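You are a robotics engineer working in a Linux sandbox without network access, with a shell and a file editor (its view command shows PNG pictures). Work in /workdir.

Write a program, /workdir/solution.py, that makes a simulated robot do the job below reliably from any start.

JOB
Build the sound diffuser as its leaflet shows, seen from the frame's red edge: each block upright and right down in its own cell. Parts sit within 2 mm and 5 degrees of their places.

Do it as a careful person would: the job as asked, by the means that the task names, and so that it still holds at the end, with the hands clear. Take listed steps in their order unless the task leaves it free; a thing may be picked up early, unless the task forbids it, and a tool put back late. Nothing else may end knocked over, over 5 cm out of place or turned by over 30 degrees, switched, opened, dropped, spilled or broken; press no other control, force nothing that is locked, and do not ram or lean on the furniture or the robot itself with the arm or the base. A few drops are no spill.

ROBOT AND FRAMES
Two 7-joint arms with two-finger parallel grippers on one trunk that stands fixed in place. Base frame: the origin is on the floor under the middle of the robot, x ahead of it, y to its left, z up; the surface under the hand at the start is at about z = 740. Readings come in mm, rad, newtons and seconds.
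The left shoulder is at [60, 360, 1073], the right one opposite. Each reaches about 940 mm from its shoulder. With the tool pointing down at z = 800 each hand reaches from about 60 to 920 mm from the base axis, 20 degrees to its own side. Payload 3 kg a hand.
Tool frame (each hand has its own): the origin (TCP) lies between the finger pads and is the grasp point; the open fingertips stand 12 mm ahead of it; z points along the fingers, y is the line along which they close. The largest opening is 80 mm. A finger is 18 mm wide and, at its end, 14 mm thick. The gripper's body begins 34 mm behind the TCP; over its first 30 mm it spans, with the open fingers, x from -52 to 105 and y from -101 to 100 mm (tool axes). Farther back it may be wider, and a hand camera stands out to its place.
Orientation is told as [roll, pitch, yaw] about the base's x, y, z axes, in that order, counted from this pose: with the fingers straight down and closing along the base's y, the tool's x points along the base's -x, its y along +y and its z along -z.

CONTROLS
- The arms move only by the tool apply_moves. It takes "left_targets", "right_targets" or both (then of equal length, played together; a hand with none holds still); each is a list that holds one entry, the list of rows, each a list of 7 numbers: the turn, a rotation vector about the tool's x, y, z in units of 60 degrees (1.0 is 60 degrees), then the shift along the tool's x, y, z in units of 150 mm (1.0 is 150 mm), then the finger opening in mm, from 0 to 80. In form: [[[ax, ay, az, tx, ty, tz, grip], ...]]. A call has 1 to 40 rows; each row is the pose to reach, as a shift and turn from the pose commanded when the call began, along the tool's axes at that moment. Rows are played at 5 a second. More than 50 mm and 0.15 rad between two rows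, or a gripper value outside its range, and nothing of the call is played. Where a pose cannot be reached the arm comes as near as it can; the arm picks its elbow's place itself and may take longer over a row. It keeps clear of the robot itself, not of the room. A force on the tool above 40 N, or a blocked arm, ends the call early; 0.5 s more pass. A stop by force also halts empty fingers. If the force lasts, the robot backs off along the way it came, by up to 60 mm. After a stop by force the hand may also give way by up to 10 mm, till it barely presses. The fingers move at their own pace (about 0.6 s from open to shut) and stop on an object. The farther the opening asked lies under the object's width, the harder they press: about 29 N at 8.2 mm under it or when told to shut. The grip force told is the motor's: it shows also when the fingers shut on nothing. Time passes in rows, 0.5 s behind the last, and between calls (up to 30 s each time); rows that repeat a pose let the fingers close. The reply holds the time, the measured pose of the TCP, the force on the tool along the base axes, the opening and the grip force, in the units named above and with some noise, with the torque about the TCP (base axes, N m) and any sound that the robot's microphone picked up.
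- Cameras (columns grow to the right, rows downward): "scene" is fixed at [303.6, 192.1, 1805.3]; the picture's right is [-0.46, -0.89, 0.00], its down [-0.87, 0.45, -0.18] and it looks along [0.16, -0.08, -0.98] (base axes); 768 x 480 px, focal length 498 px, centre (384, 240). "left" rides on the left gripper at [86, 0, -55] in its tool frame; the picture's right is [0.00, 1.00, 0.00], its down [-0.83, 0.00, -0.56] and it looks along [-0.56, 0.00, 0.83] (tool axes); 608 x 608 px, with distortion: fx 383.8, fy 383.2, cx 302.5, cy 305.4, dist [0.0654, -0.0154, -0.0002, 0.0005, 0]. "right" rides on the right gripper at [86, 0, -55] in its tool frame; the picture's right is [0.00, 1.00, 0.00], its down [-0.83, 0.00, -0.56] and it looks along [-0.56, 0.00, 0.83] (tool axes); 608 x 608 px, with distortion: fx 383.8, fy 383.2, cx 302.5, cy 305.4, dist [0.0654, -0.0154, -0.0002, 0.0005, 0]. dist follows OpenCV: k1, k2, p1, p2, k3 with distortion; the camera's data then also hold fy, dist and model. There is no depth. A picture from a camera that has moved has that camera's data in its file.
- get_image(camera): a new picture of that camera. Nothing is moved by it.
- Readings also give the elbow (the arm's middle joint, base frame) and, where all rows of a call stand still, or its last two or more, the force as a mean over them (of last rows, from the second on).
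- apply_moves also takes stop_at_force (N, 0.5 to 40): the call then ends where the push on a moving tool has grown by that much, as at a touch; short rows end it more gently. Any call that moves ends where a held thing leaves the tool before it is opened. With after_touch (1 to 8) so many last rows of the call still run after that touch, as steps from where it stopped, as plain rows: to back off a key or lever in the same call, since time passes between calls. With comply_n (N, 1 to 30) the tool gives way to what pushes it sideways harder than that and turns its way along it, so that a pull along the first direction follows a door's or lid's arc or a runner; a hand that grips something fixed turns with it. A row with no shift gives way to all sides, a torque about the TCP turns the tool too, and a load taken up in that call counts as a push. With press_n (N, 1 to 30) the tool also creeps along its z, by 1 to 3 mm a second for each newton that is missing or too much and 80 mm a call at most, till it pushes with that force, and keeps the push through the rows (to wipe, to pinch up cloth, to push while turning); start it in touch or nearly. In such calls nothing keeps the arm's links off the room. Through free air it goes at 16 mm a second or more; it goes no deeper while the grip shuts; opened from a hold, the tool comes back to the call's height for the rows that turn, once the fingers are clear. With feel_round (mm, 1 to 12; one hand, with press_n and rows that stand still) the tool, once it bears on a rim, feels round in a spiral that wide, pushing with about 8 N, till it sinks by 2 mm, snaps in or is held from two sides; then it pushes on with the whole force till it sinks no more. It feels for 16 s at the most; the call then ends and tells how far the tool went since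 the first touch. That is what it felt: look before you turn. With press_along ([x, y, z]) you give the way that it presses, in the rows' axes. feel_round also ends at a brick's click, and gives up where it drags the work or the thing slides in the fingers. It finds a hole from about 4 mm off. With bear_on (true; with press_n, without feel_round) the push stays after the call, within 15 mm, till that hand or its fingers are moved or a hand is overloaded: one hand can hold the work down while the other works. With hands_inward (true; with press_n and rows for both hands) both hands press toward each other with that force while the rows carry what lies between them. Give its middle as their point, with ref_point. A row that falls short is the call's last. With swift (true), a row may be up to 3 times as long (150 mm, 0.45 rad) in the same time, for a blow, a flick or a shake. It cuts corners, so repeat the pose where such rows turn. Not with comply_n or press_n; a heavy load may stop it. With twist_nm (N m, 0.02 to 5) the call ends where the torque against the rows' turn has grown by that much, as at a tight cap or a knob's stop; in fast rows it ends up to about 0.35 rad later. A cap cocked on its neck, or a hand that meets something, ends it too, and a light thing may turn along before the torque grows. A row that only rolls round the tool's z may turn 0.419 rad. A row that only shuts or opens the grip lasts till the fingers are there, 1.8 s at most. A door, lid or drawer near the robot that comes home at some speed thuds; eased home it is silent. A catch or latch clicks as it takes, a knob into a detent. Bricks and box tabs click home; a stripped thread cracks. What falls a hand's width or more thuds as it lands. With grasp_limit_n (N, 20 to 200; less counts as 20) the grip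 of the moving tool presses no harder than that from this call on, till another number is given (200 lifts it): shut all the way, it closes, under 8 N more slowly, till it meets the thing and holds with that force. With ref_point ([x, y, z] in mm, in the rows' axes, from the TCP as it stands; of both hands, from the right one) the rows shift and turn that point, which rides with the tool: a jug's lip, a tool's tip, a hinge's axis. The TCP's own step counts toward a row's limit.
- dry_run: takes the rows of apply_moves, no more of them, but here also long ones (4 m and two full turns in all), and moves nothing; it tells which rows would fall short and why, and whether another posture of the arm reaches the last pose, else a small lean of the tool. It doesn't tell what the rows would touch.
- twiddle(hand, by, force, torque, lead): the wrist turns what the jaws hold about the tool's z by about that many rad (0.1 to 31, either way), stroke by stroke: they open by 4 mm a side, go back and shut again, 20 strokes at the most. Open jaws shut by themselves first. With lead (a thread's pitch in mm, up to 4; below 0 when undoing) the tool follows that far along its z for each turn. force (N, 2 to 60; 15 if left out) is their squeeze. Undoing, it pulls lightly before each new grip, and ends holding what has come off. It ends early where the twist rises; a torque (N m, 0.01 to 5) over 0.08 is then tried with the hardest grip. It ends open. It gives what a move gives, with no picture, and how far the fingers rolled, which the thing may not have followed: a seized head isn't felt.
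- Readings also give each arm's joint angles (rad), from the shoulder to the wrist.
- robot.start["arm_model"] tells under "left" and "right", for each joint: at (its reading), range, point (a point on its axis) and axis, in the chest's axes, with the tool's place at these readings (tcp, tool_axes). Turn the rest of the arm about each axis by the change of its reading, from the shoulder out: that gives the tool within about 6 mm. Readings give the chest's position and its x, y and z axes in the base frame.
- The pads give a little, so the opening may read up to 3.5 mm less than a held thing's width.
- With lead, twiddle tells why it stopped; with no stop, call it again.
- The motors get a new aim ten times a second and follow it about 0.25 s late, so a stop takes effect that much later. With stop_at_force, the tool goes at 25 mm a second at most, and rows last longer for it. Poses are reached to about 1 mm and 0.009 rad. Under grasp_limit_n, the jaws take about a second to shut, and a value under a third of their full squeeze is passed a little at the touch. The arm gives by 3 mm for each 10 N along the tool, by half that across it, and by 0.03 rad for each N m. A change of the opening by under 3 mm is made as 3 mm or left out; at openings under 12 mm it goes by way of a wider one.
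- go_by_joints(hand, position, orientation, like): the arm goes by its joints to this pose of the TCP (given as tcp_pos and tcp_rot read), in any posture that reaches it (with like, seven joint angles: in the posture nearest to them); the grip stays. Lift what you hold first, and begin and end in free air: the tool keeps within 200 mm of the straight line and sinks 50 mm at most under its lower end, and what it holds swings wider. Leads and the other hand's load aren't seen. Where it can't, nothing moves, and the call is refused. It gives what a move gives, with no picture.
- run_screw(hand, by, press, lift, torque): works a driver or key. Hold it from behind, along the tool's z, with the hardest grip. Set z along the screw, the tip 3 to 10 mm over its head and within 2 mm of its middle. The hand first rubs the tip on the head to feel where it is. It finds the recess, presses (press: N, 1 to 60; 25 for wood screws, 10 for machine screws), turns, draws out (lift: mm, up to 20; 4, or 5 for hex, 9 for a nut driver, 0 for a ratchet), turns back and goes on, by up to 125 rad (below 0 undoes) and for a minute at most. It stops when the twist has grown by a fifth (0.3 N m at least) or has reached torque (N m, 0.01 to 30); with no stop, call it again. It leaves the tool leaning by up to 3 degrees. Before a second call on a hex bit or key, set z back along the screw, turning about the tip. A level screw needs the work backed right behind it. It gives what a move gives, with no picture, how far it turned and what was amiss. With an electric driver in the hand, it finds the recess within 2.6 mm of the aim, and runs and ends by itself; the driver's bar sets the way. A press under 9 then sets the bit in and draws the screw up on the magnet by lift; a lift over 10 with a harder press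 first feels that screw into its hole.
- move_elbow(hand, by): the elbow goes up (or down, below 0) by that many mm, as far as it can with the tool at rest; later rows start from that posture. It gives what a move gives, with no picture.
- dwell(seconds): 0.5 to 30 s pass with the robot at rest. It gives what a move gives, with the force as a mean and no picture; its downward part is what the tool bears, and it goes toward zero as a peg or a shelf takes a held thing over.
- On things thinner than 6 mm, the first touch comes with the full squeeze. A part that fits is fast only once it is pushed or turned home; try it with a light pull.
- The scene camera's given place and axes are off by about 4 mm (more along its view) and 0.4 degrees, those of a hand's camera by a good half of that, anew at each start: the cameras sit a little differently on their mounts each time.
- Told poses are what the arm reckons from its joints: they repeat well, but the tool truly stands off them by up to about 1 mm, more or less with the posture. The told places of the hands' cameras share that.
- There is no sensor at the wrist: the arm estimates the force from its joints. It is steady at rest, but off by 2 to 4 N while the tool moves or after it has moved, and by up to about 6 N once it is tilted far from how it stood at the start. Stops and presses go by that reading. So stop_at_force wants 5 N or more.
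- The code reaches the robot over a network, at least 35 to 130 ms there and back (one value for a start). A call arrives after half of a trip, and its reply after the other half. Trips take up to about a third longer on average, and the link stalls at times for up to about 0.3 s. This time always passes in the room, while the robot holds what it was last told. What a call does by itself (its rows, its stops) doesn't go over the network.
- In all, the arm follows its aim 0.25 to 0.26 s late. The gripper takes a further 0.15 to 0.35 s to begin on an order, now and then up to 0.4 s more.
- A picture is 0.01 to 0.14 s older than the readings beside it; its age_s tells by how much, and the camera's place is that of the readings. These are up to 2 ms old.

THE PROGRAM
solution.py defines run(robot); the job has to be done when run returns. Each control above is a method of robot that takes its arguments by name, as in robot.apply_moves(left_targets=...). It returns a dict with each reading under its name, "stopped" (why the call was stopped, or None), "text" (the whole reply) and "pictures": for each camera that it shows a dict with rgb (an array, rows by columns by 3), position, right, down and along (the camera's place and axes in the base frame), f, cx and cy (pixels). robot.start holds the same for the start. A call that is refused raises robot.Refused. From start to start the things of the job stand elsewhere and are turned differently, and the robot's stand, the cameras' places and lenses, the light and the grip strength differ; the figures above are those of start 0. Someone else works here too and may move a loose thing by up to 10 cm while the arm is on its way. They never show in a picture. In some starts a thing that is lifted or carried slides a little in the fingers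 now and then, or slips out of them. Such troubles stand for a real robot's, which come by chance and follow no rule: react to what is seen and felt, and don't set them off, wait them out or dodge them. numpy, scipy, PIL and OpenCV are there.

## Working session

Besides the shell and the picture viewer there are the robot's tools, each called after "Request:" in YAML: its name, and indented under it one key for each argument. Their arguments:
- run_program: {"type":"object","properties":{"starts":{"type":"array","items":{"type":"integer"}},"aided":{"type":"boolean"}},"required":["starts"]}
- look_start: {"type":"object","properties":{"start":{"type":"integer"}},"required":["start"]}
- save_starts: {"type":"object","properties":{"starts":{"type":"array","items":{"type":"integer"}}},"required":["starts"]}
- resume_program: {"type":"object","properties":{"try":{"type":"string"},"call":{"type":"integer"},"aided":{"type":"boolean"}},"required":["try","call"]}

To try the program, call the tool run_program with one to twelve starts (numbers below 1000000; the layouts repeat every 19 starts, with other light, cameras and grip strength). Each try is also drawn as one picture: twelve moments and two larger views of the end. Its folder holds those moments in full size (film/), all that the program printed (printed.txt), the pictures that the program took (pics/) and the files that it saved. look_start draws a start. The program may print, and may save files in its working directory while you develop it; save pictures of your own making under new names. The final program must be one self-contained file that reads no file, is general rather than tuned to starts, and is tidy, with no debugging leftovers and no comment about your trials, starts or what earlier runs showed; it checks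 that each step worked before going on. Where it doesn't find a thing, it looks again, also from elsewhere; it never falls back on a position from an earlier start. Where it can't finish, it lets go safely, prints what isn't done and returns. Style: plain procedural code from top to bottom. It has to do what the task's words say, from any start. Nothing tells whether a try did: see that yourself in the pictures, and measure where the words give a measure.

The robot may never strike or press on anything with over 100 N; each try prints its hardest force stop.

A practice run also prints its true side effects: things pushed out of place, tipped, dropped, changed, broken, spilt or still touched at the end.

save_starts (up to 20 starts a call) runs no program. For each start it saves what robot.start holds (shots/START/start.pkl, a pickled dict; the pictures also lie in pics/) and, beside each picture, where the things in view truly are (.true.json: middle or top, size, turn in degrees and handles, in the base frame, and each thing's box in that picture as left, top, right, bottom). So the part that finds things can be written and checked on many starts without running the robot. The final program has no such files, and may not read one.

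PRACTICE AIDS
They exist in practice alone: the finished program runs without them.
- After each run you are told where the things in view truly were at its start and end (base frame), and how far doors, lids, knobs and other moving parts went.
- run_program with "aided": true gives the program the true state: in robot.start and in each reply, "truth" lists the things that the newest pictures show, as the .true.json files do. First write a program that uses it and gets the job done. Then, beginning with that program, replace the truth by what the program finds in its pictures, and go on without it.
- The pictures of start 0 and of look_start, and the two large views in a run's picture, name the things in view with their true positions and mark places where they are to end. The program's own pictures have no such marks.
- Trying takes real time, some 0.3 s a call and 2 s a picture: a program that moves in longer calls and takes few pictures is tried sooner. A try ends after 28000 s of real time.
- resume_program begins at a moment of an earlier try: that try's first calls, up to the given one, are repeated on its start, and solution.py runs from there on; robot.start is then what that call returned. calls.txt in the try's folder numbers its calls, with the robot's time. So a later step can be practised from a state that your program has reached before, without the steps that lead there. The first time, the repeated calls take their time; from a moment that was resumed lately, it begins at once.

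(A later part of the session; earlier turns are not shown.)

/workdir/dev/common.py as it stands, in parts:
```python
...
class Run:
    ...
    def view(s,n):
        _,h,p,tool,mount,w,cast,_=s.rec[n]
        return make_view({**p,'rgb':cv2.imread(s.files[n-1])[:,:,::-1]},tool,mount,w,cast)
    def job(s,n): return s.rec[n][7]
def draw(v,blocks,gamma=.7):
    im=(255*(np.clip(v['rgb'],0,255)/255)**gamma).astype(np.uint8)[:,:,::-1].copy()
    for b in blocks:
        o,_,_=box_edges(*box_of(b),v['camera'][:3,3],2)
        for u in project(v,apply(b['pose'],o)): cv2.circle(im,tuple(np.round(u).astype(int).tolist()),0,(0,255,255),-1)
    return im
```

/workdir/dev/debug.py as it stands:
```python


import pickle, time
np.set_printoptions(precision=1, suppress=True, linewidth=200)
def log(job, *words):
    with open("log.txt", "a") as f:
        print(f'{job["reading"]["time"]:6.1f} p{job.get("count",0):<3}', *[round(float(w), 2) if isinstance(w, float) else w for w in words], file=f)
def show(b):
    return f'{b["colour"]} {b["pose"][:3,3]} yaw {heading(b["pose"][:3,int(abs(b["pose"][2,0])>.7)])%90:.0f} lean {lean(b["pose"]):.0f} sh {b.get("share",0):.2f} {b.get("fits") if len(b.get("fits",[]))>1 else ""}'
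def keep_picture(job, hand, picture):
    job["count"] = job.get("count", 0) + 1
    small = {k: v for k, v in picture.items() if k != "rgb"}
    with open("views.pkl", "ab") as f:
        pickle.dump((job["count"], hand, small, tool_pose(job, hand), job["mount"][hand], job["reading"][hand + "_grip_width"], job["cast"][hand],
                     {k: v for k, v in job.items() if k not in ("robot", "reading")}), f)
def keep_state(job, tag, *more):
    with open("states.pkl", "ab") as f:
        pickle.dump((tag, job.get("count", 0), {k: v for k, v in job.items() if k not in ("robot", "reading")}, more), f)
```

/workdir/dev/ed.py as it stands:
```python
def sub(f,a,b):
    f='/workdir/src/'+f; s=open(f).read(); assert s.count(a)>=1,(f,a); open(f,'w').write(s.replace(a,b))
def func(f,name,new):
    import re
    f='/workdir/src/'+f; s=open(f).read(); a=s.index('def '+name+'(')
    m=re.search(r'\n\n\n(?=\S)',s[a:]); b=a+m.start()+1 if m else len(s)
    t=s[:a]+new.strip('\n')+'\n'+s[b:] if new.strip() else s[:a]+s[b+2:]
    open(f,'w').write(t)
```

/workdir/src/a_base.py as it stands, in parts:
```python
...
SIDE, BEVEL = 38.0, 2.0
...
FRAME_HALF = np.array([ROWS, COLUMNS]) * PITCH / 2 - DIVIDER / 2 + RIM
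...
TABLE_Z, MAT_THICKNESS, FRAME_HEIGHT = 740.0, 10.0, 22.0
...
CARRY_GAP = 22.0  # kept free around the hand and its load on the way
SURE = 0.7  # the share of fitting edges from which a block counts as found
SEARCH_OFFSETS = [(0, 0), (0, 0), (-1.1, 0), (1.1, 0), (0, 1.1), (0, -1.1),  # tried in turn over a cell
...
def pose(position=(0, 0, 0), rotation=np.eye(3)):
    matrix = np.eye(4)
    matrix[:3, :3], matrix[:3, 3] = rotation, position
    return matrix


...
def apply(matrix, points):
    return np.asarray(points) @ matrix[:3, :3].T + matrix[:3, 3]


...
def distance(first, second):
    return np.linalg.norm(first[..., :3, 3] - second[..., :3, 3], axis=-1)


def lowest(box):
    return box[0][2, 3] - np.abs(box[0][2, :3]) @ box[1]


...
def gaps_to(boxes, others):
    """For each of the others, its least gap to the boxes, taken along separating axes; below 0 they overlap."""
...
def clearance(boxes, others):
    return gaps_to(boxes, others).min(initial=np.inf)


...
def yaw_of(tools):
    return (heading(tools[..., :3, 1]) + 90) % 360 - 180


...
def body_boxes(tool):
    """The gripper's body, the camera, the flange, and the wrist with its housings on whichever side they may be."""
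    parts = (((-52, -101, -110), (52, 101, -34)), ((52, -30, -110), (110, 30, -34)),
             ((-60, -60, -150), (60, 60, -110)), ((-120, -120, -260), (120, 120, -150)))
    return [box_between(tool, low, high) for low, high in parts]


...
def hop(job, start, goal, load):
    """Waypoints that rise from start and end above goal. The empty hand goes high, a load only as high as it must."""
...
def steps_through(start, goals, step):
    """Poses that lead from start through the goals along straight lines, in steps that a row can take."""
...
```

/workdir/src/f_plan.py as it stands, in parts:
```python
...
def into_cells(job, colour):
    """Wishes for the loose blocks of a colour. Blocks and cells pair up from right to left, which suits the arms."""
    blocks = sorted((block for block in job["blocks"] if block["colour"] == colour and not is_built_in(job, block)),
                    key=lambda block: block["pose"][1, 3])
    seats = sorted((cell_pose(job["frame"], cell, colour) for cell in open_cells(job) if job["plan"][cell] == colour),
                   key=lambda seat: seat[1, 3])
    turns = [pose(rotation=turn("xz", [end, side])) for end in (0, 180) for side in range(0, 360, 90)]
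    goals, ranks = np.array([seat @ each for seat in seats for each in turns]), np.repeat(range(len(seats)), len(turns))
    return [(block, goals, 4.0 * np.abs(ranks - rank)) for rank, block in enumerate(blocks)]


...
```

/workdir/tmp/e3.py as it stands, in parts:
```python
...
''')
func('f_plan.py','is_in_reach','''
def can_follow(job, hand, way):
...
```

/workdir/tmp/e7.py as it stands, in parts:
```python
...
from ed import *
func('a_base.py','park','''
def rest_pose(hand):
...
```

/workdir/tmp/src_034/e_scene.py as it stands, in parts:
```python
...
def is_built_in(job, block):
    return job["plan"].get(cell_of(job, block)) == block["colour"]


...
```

View /workdir/runs/035_start52/film.png

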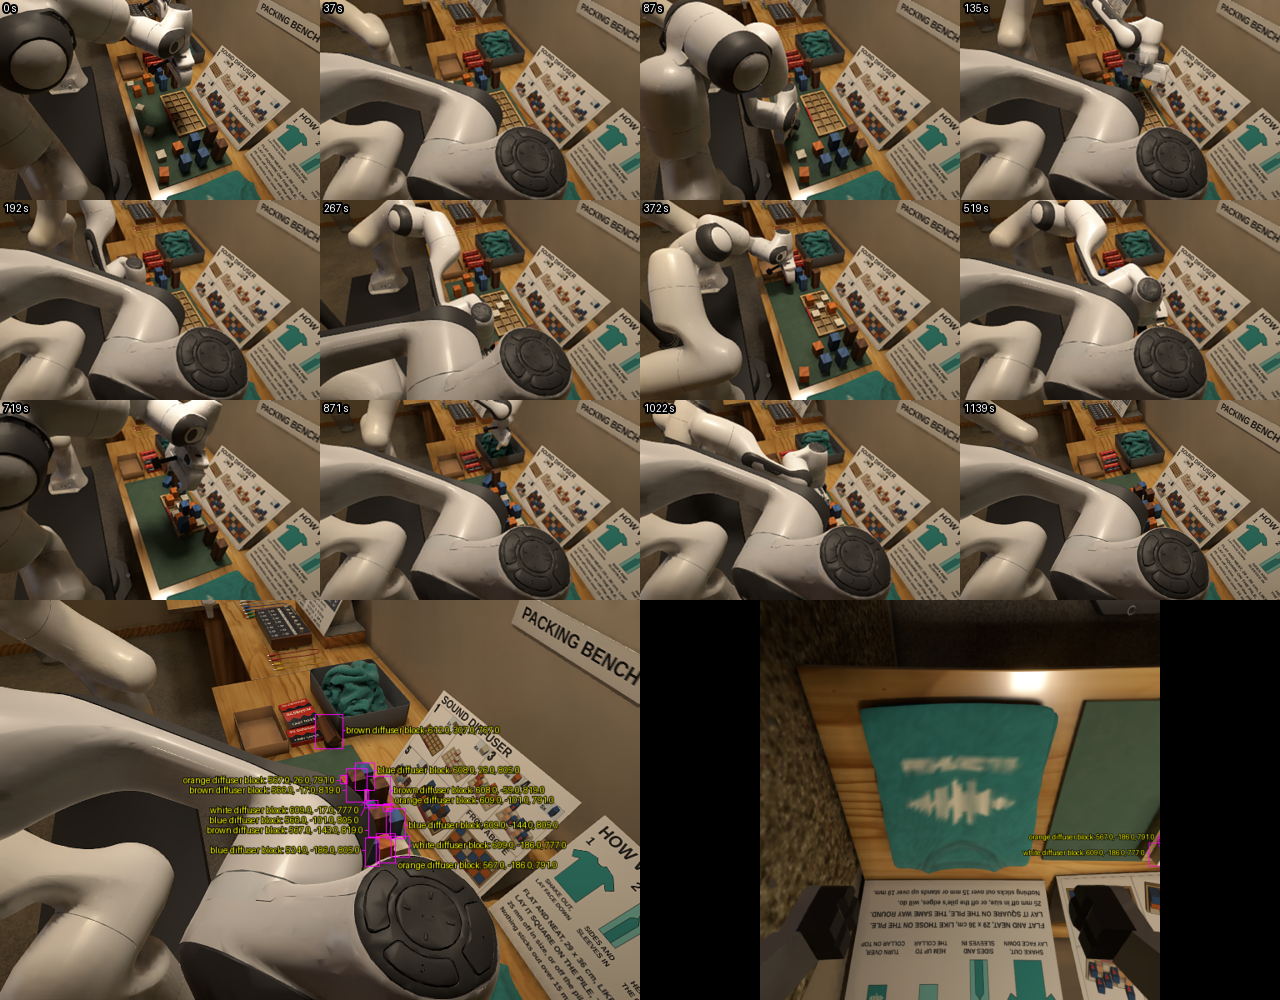

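```bash
cd /workdir && sed -n 232,318p runs/035_start52/log.txt | grep -v "line up\|  hold\|frame 0\|  down" | cut -c1-200; cd dev; cat > t41.py <<'EOF'
from common import *
R=Run(sys.argv[1]); ns=list(map(int,sys.argv[2:])); ims=[cv2.resize(draw(R.view(n),[]),(500,500)) for n in ns]
while len(ims)%3: ims.append(ims[0]*0)
cv2.imwrite('/workdir/tmp/a.png',np.vstack([np.hstack(ims[i:i+3]) for i in range(0,len(ims),3)]))
EOF
python3 t41.py 035_start52 133 136 143 172 173 175
```

```text
 648.7 p122   look blue [ 608.4 -143.6  806.3] yaw 90 lean 0 sh 0.90  [-0.2 -0.6 -0. ]
 648.7 p122 TRANSFER right blue [535.5 118.3 797.3] yaw 1 lean 0 sh 0.93  grasp [ 0.  0. 35.] yaw 1 tilt 8 to (1, 2) 0
 651.5 p123   look blue [536.1 118.2 797.3] yaw 0 lean 0 sh 0.90  [ 0.6 -0.1 -0. ]
 655.2 p124   look blue [536.1 118.4 797.3] yaw 0 lean 0 sh 0.86  [-0.   0.2 -0. ]
 656.8 p124   grip 38.0 22.1 [-0.5  0.6 -0.2]
 671.3 p126 move ended right stopped in row 9 (right hand): the force on the tool changed by as much as  [0.1 0.2 8.7] 0.24
 673.6 p127   look blue [ 565.6 -100.6  806.3] yaw 0 lean 0 sh 0.90  [-0.7  0.2  0. ]
 673.6 p127 TRANSFER right blue [ 536.4 -351.6  797.3] yaw 4 lean 0 sh 0.92  grasp [ 0.  0. 35.] yaw 4 tilt 8 to (0, 0) 0
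 676.2 p128   look blue [ 535.9 -351.7  797.3] yaw 4 lean 0 sh 0.93  [-0.5 -0.1  0. ]
 680.0 p129   look blue [ 535.5 -351.3  797.3] yaw 4 lean 0 sh 0.93  [-0.4  0.4 -0. ]
 681.8 p129   grip 38.0 22.0 [ 0.5  0.2 -0.2]
 694.0 p131 move ended right stopped in row 8 (right hand): the force on the tool changed by as much as  [-0.1  0.4  8.6] 0.34
 696.1 p132   look blue [ 524.2 -185.9  806.3] yaw 0 lean 0 sh 0.88  [ 0.1 -0.5 -0. ]
 696.1 p132 TRANSFER right blue [535.5 192.  797.3] yaw 3 lean 0 sh 0.87  grasp [ 0.  0. 39.] yaw 3 tilt 8 to (0, 3) 0
 699.3 p133   look blue [536.3 192.3 797.3] yaw 4 lean 0 sh 0.80  [ 0.7  0.4 -0. ]
 703.2 p134   look blue [536.2 192.7 797.3] yaw 4 lean 0 sh 0.89  [-0.1  0.4  0. ]
 704.9 p134   grip 37.6 22.5 [ 0.4  0.2 -0. ]
 708.0 p134 move ended right stopped in row 13 (right hand): the held thing left the tool; the commanded [  7.3 150.2   0.9] 2.76
 726.3 p140   elbow right [-98.0, -373.1, 1358.0] [-63.1, -316.8, 1373.1] None [ 0.8  0.  -0.1]
 733.5 p143   still 0.93 [ 0.6 -0.2 -0. ] 0.08
 733.5 p143   found blue [586.  156.8 770.3] yaw 40 lean 90 sh 0.90  True
 759.4 p144   above brown [603.3 308.8 779.8] yaw 1 lean 75 sh 0.34  [-0.3  0.6 -6.3]
 759.4 p144 survey 9 {'white': 0, 'orange': 0, 'blue': 0, 'brown': 1}
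 785.1 p152   still 0.91 [ 0.6 -0.2  0. ] 0.05
 785.1 p152 survey 17 {'white': 0, 'orange': 0, 'blue': 0, 'brown': 1}
 839.0 p160   still 0.89 [ 0.6 -0.2  0. ] 0.06
 871.3 p161   above brown [616.1 308.3 772.7] yaw 90 lean 89 sh 0.99  [-1.  -1.4  0.6]
 871.3 p161   found brown [617.1 309.7 772.2] yaw 88 lean 88 sh 0.64  True
 871.3 p161 survey 25 {'white': 0, 'orange': 0, 'blue': 0, 'brown': 0}
 871.3 p161 TRANSFER left brown [612.4 116.7 811.2] yaw 4 lean 0 sh 0.94  grasp [ 0.  0. 49.] yaw 4 tilt 0 to (array([ 386.6, -273.1,  811.3]), 0) 0
 878.0 p162   look brown [612.1 117.1 811.3] yaw 4 lean 0 sh 0.88  [-0.3  0.4  0. ]
 880.7 p163   look brown [612.2 116.8 811.3] yaw 4 lean 0 sh 0.88  [ 0.2 -0.3 -0. ]
 882.5 p163   grip 38.0 22.3 [ 1.   0.  -0.6]
 895.1 p165 move ended left stopped in row 7 (left hand): the force on the tool changed by as much as w [2.5 0.6 9.4] 0.2
 897.2 p166   look brown [ 389.3 -272.3  811.3] yaw 1 lean 0 sh 0.98  [ 2.7  0.8 -0. ]
 897.2 p166 TRANSFER left blue [586.  156.7 770.3] yaw 40 lean 90 sh 0.87  grasp [-14.  -0. -13.] yaw 40 tilt 90 to (array([385.7, 176.9, 770.3]), 90) -90
 901.9 p167   look blue [585.8 156.6 770.3] yaw 40 lean 90 sh 0.68  [-0.2 -0.1  0. ]
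 907.6 p168   look blue [586.2 157.1 770.3] yaw 40 lean 90 sh 0.76  [ 0.3  0.5 -0. ]
 909.7 p168   grip 37.6 22.0 [-0.9  0.1  0.1]
 919.5 p170 move ended left stopped in row 4 (left hand): the force on the tool changed by as much as w [ 0.4 -0.4  9. ] 0.19
 922.0 p171   look blue [385.9 176.2 770.3] yaw 90 lean 90 sh 1.00  [ 0.2 -0.7 -0. ]
 922.0 p171 TRANSFER left brown [617.1 309.7 772.2] yaw 88 lean 88 sh 0.64  grasp [ -0.   7. -27.] yaw 88 tilt 90 to (array([ 386.3, -123.1,  770.3]), 90) -90
 928.6 p172   look brown [614.6 308.2 772.2] yaw 89 lean 89 sh 0.73  [-2.6 -1.6  0.1]
 935.5 p172 move ended left stopped in row 9 (left hand): the force on the tool changed by as much as w [ 8.7  0.7 17.6] 0.94
 954.2 p178   still 0.93 [ 0.1 -0.2 -0. ] 0.04
 954.2 p178   found brown [611.4 307.  767.6] yaw 89 lean 90 sh 0.95  True
 954.2 p178 survey 6 {'white': 0, 'orange': 0, 'blue': 0, 'brown': 0}
 969.8 p178 TRANSFER left blue [385.7 176.1 770.3] yaw 90 lean 90 sh 0.64  grasp [  0.  -0. -35.] yaw -90 tilt 60 to (array([385.9,  86.9, 797.3]), 0) 0
 973.6 p179   look blue [385.2 175.2 770.3] yaw 0 lean 90 sh 0.60  [-0.4 -0.8  0. ]
 980.0 p180   look blue [385.4 175.6 770.3] yaw 90 lean 90 sh 0.86  [0.1 0.4 0. ]
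 981.7 p180   grip 38.0 21.7 [-0.3  0.8 -0.6]
 994.4 p182 move ended left stopped in row 6 (left hand): the force on the tool changed by as much as w [-0.7  0.3  8.2] 0.23
 998.9 p182   elbow left [-141.1, 177.2, 1254.0] [-29.0, 176.1, 1327.8] None [-0.1 -0.7 -0.2]
 998.9 p183   hidden
 998.9 p183 TRANSFER left blue [385.9  86.9 797.3] yaw 0 lean 0 sh 0.86  grasp [  0.  -0. -35.] yaw 0 tilt 0 to (0, 3) 0
1002.6 p184   look blue [386.3  87.4 797.3] yaw 90 lean 0 sh 0.92  [ 0.4  0.5 -0. ]
1006.5 p185   look blue [386.5  87.4 797.3] yaw 90 lean 0 sh 0.92  [ 0.2  0.  -0. ]
1008.2 p185   grip 38.0 21.9 [-0.9 -0.1  0.3]
1024.5 p187 move ended left stopped in row 9 (left hand): the force on the tool changed by as much as w [ 0.3 -0.4  9. ] 0.27
1028.5 p187   elbow left [98.0, 91.8, 1254.9] [182.9, 187.0, 1320.9] None [-0.3  0.4  0.3]
1028.5 p188   look blue [523.9 -58.7 806.3] yaw 90 lean 0 sh 0.93  [-0.  0. -0.]
1028.5 p188 TRANSFER left brown [ 389.1 -272.2  811.3] yaw 1 lean 0 sh 0.97  grasp [ 0.  0. 49.] yaw 1 tilt 0 to (1, 4) 0
```

View /workdir/tmp/a.png

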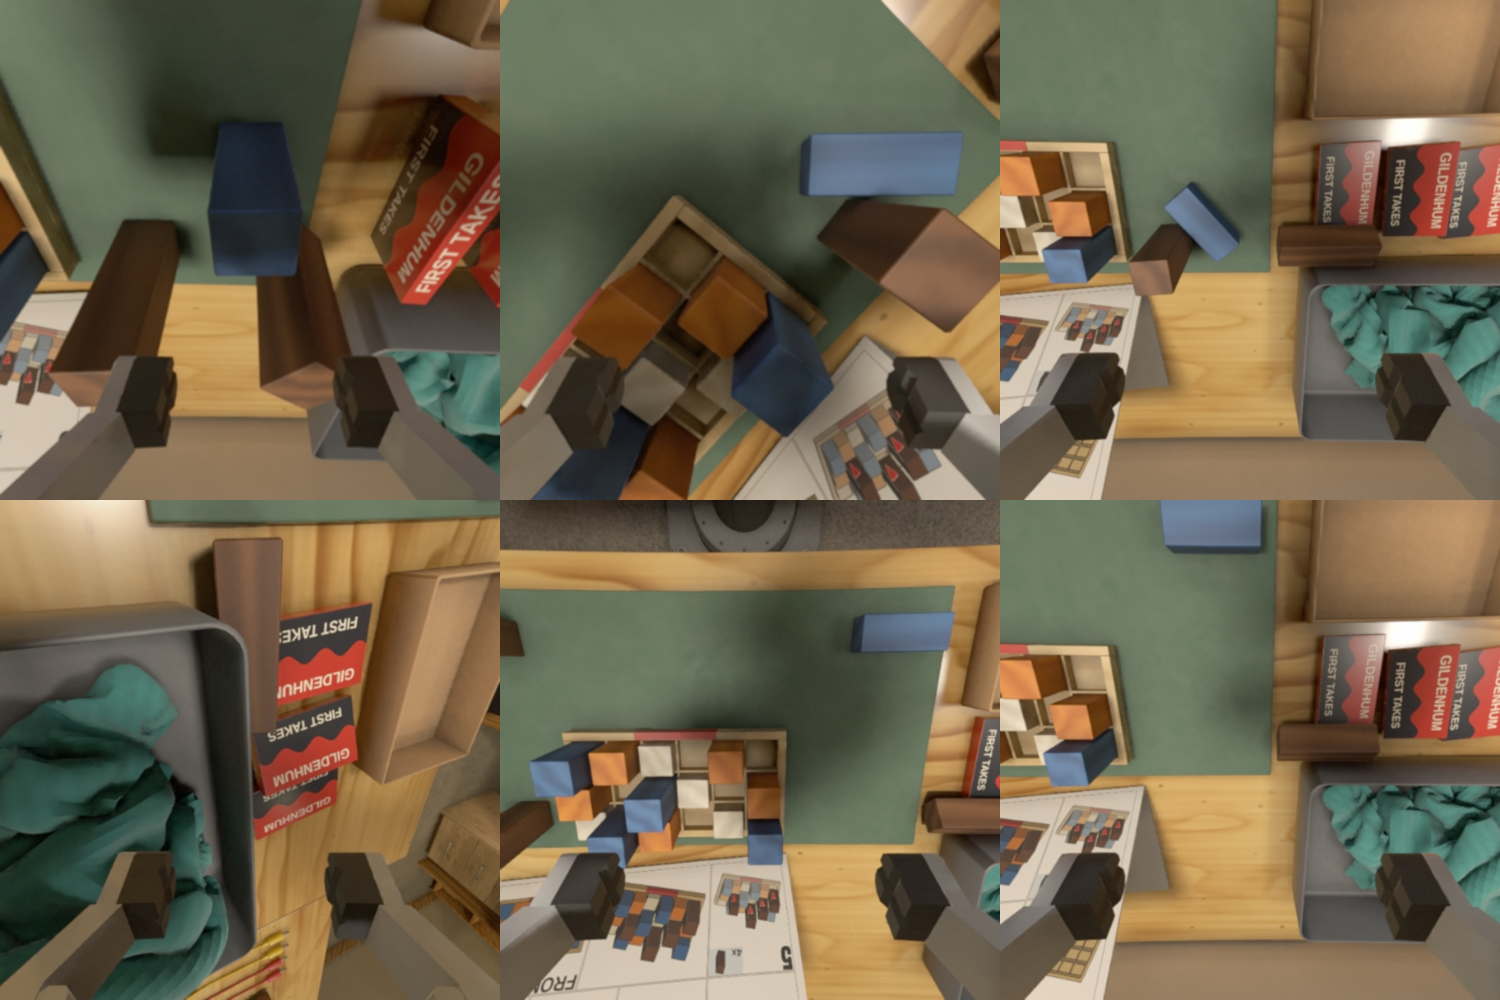

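```bash
cd /workdir && cp -r src tmp/src_035 && cat > tmp/e.py <<'EOF'
import sys
sys.path.insert(0,'dev')
from ed import *
func('a_base.py','route','''
def exposure(job, start, way, load):
    """The harm that a load's fall might do on this way: more from high up, near loose blocks and the table's edge."""
    boxes = [(tool @ box, half) for tool in steps_through(start, way, 20.0) for box, half in load]
    middles = np.array([box[:3, 3] for box, _ in boxes])
    gaps = [apply(np.linalg.inv(job["mat axes"]), middles)[:, 0] - job["mat"][0]]
    gaps += [np.linalg.norm((middles - block["pose"][:3, 3])[:, :2], axis=1)
             for block in job["blocks"] if block is not job["held"] and not is_built_in(job, block)]
    heights = np.array(list(map(lowest, boxes))) - TABLE_Z
    return (0.1 + (heights / 100) ** 2 * (1 + 12 * np.exp(np.divide(gaps, -40)).sum(0))).sum()


def route(job, start, goal, load):
    """Waypoints from start to above goal. A load may first go low to a spot by the frame, and rise only there."""
    ways = [hop(job, start, goal, load)]
    if not load or distance(ways[0][0], ways[0][-1]) < 40:
        return ways[0]
    for spot, end in itertools.product(apply(job["mat axes"], RISING_SPOTS), (start, goal)):
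        low = hop(job, start, pose(spot, end[:3, :3]), load)
        if clearance(body_boxes(low[-1]), job["fixtures"]) > CARRY_GAP:
            ways.append(low + hop(job, low[-1], goal, load))
    return min(ways, key=lambda way: exposure(job, start, way, load))
''')
sub('a_base.py','''SURE = 0.7''','''RISING_SPOTS = ([(-120, y, -30) for y in range(-180, 181, 60)] + [(-155, y, -30) for y in range(-90, 91, 60)]
                + [(-40, -190, -30), (-40, 190, -30)])  # around the frame, in its axes
SURE = 0.7''')
EOF
python3 tmp/e.py; cd dev; cat > t40.py <<'EOF'
from common import *
import collections
out=pickle.load(open('/workdir/tmp/transfers.pkl','rb'))[::3]
def risk(job,start,way,load):
    r=0
    for t in steps_through(start,way,20.):
        b=(t@load[0][0],load[0][1]); h=max(lowest(b)-750,0); d=apply(np.linalg.inv(job['mat axes']),b[0][:3,3])[0]-job['mat'][0]+55
        r+=np.exp(-d/(10+.4*h))
    return r
def over(job,start,way,load):
    return sum(gaps_to([(pose(np.r_[(t@load[0][0])[:2,3],760]),np.array([19,19,50.]))],[job['ground'][2]])[0]<0 for t in steps_through(start,way,20.))
T=collections.defaultdict(list); t=time.time()
for k,(n,j,s,g,l) in enumerate(out):
    w,d=route(j,s,g,l),hop(j,s,g,l)
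    T[j['held']['colour']].append([[risk(j,s,x,l),exposure(j,s,x,l),len(steps_through(s,x,20.)),over(j,s,x,l),lowest((x[0]@l[0][0],l[0][1]))-750] for x in (d,w)])
    if k%5==0: print(n,j['held']['colour'],*[np.round(np.r_[apply(np.linalg.inv(j['mat axes']),t[:3,3]),yaw_of(t)]).astype(int) for t in [s]+w[:1]+w[2:4]+w[5:]])
print((time.time()-t)/len(out))
for c in T: print(c,len(T[c]),*np.mean(T[c],0))
EOF
OMP_NUM_THREADS=1 python3 t40.py
```

```text
031_start20 white [-187   80    7  -60] [-187   80   33  -60] [-155   30   33  -60] [-155   30   53  -60] [ 0 21 54  0]
031_start20 brown [  46 -272   87   -4] [  46 -272  114   -4] [ -40 -190  114    0] [ -40 -190  214    0] [  0 -63 214   0]
031_start21 blue [ -31 -272   59    3] [ -31 -272   85    3] [-120 -180   86    0] [-120 -180  186    0] [ 41 -64 186   0]
031_start22 brown [-195  286   87    1] [-195  286  113    1] [-120  -60  113    0] [-120  -60  113    0] [-196 -223  113    0]
031_start23 white [-182 -115    7  -84] [-182 -115   34  -84] [-155  -90   34  -90] [-155  -90   54  -90] [  42 -104   54  -90]
031_start24 white [-174   58    7   26] [-174   58   34   26] [-155   30   34   26] [-155   30   54   26] [ 0 21 54  0]
031_start24 brown [  44 -198   86    1] [  44 -198  133    1] [ -40 -190  133    0] [ -40 -190  213    0] [ 41  21 213   0]
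031_start25 blue [-30 198  60   0] [-30 198 106   0] [-120  120  106    0] [-120  120  186    0] [  0 -22 186   0]
031_start26 orange [-116 -174   31  -45] [-116 -174   77  -45] [-120  -60   77    0] [-120  -60  107    0] [-43 -63 107   0]
031_start27 orange [-104 -198   40    3] [-104 -198  107    3] [-120   60  107    0] [-120   60  127    0] [-194  287  127    0]
031_start27 brown [ 46 272  87  -4] [ 46 272 234  -4] [-40 190 234   0] [-40 190 234   0] [-43 106 184   0]
032_start29 blue [-31 197  59   0] [-31 197 107   0] [-120  120  107    0] [-120  120  157    0] [-44  20 157   0]
032_start30 orange [-105  199   30   -4] [-105  199   78   -4] [-120   60   78   -4] [-120   60  128   -4] [-42  64 128   0]
032_start31 white [-187  134    6  101] [-187  134   93  101] [-1 21 93  0]
032_start31 brown [ 44 272  87  -3] [ 44 272 229  -3] [-40 190 229   0] [-40 190 229   0] [-43 105 184   0]
032_start32 blue [-31 198  59   0] [-31 198 106   0] [-120  120  106    0] [-120  120  156    0] [-43  21 156   0]
032_start33 orange [-104  272   31    0] [-104  272   68    0] [-120  120   68   90] [-120  120  128   90] [ -1 107 128  90]
032_start34 brown [  46 -197   87    1] [  46 -197  203    1] [-120  120  203    1] [-120  120  203    1] [-196  286  163    0]
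032_start34 brown [-194 -224   87    0] [-194 -224  113    0] [-120  -60  113    0] [-120  -60  238    0] [ 43  20 238   0]
032_start35 blue [-38 300  64  32] [-38 300  90  32] [-120  180   90   32] [-120  180  160   32] [ 42 105 160   0]
032_start36 orange [-104  296   39  -44] [-104  296   66  -44] [-120  120   66   90] [-120  120  136   90] [ -1 107 136  90]
032_start37 orange [-179 -272   31   -4] [-179 -272   67   -4] [-155   30   67   -4] [-155   30  107   -4] [   0 -106  107  -90]
032_start38 white [-174   68    7   67] [-174   68   53   67] [-1 20 54  0]
034_start41 blue [-107 -272   60    1] [-107 -272   86    1] [-120  -60   86    1] [-120  -60  156    1] [ 42 -64 156   0]
0.9910730911513507
white 32 [  0.49 105.55  17.97   7.38  81.69] [ 0.28 47.05 21.94  7.78 47.94]
orange 27 [  0.5  133.41  19.26   7.07 107.74] [ 0.26 47.08 24.63  5.93 47.37]
blue 33 [  0.28 112.2   19.03   6.67 120.97] [ 0.27 45.39 24.58  7.85 38.82]
brown 26 [  0.69  86.56  22.42   7.04 126.51] [ 0.3  58.27 24.54  6.88 64.26]
```

```bash
cd /workdir && cat > tmp/e.py <<'EOF'
import sys
sys.path.insert(0,'dev')
from ed import *
func('a_base.py','exposure','''
def exposure(job, start, way, load):
    """The harm that a load's fall might do on this way.

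    It grows with the load's height, and near the table's edge, the frame and the loose blocks.
    """
    boxes = [(tool @ box, half) for tool in steps_through(start, way, 20.0) for box, half in load]
    middles = np.array([box[:3, 3] for box, _ in boxes])
    own = apply(np.linalg.inv(job["mat axes"]), middles)[:, :2]
    gaps = [own[:, 0] - job["mat"][0], np.linalg.norm(np.maximum(np.abs(own) - FRAME_HALF, 0), axis=1) + SIDE]
    gaps += [np.linalg.norm((middles - block["pose"][:3, 3])[:, :2], axis=1)
             for block in job["blocks"] if block is not job["held"] and not is_built_in(job, block)]
    heights = np.array(list(map(lowest, boxes))) - TABLE_Z
    return (0.1 + (heights / 100) ** 2 * (1 + 12 * np.exp(np.divide(gaps, -40)).sum(0))).sum()
''')
sub('f_plan.py','''    """Wishes for the loose blocks of a colour. Blocks and cells pair up from right to left, which suits the arms."""
''','''    """Wishes for the loose blocks of a colour.

    Blocks and cells pair up from right to left, which suits the arms. Those near the frame go first, to clear the way.
    """
''')
sub('f_plan.py','''    return [(block, goals, 4.0 * np.abs(ranks - rank)) for rank, block in enumerate(blocks)]''',
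'''    return [(block, goals, 4.0 * np.abs(ranks - rank) + (distance(block["pose"], job["frame"]) - 250) / 25)
            for rank, block in enumerate(blocks)]''')
EOF
python3 tmp/e.py; cd dev; OMP_NUM_THREADS=1 python3 t40.py | tail -14; cd ..; dev/build.sh; dev/tt2.sh | grep "^2.. \[("; ls dev/t2*.py; head -30 dev/t21.py
```

```text
032_start32 blue [-31 198  59   0] [-31 198 106   0] [-155   90  106    0] [-155   90  156    0] [-43  21 156   0]
032_start33 orange [-104  272   31    0] [-104  272   68    0] [-120  120   68   90] [-120  120  128   90] [ -1 107 128  90]
032_start34 brown [  46 -197   87    1] [  46 -197  203    1] [-120  120  203    1] [-120  120  203    1] [-196  286  163    0]
032_start34 brown [-194 -224   87    0] [-194 -224  113    0] [-155   30  113    0] [-155   30  238    0] [ 43  20 238   0]
032_start35 blue [-38 300  64  32] [-38 300  90  32] [-120  180   90    0] [-120  180  160    0] [ 42 105 160   0]
032_start36 orange [-104  296   39  -44] [-104  296   66  -44] [-120  120   66   90] [-120  120  136   90] [ -1 107 136  90]
032_start37 orange [-179 -272   31   -4] [-179 -272   67   -4] [-155   30   67   -4] [-155   30  107   -4] [   0 -106  107  -90]
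032_start38 white [-174   68    7   67] [-174   68   53   67] [-1 20 54  0]
034_start41 blue [-107 -272   60    1] [-107 -272   86    1] [-155  -90   86    0] [-155  -90  156    0] [ 42 -64 156   0]
0.9901268340773501
white 32 [  0.49 145.82  17.97   7.38  81.69] [ 0.31 72.23 21.75  7.28 48.56]
orange 27 [  0.5  188.09  19.26   7.07 107.74] [ 0.29 78.72 24.63  5.56 46.63]
blue 33 [  0.28 176.17  19.03   6.67 120.97] [  0.31 103.11  24.7    6.97  40.03]
brown 26 [  0.69 170.02  22.42   7.04 126.51] [  0.39 136.59  24.73   6.31  72.13]
1659 solution.py
Still running in the background as job /tmp/bash_jobs.1000/be3ae36b5b65 (pid 8208).
```

```bash
cd /workdir; tail -40 /tmp/bash_jobs.1000/be3ae36b5b65/stdout | grep -v "^03\|^white\|^orange\|^blue\|^brown" | cut -c1-200
```

```text
0.9901268340773501
1659 solution.py
255 [(-1, 10), (1, 126), (2, 33), (3, 16), (4, 23), (5, 14), (6, 18), (7, 5), (8, 9), (11, 1)] 77 144 145 182 198 206 212 287 294 295
262 [(-1, 14), (1, 144), (2, 36), (3, 14), (4, 16), (5, 8), (6, 15), (7, 10), (8, 4), (9, 1)] 8 69 71 116 147 192 193 206 208 213 275 280 282 284
dev/t2.py
dev/t20.py
dev/t21.py
dev/t22.py
dev/t23.py
dev/t24.py
dev/t25.py
dev/t26.py
dev/t27.py
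dev/t28.py
dev/t29.py
dev/t2b.py
from common import *
import common
class Rb:
    def dry_run(s,**k): return {'text':'every row is in reach'}
common.make_room_for=lambda *a:None
R=Run(sys.argv[1]); job=R.job(int(sys.argv[2])); job['robot']=Rb(); job['held']=None
b=[b for b in job['blocks'] if b['colour']==sys.argv[3] and not is_built_in(job,b)][0]
print(b['pose'], job['fixtures'][0])
G,C=grasps_for(b['colour'])
for h in HANDS:
  for g in G:
    t=b['pose']@g
    if t[2,2]>-.4: continue
    L=[pose(z*way_up(t)) for z in (0,15,35,70,120)]
    f=[p for l in L for p in finger_boxes(l@t,AJAR)]; bd=[p for l in L for p in body_boxes(l@t)]
    s=strain(job,h,t)
    if np.isfinite(s): print(h,g[:3,3],'yaw %.0f tilt %.0f'%(yaw_of(t),lean(t)),'strain %.1f %d'%(s,stretch(job,h,pose(70*UP)@t)),'blk%.0f gr%.0f fix%.0f'%(clearance(f+bd,other_boxes(job,b)),clearance
```

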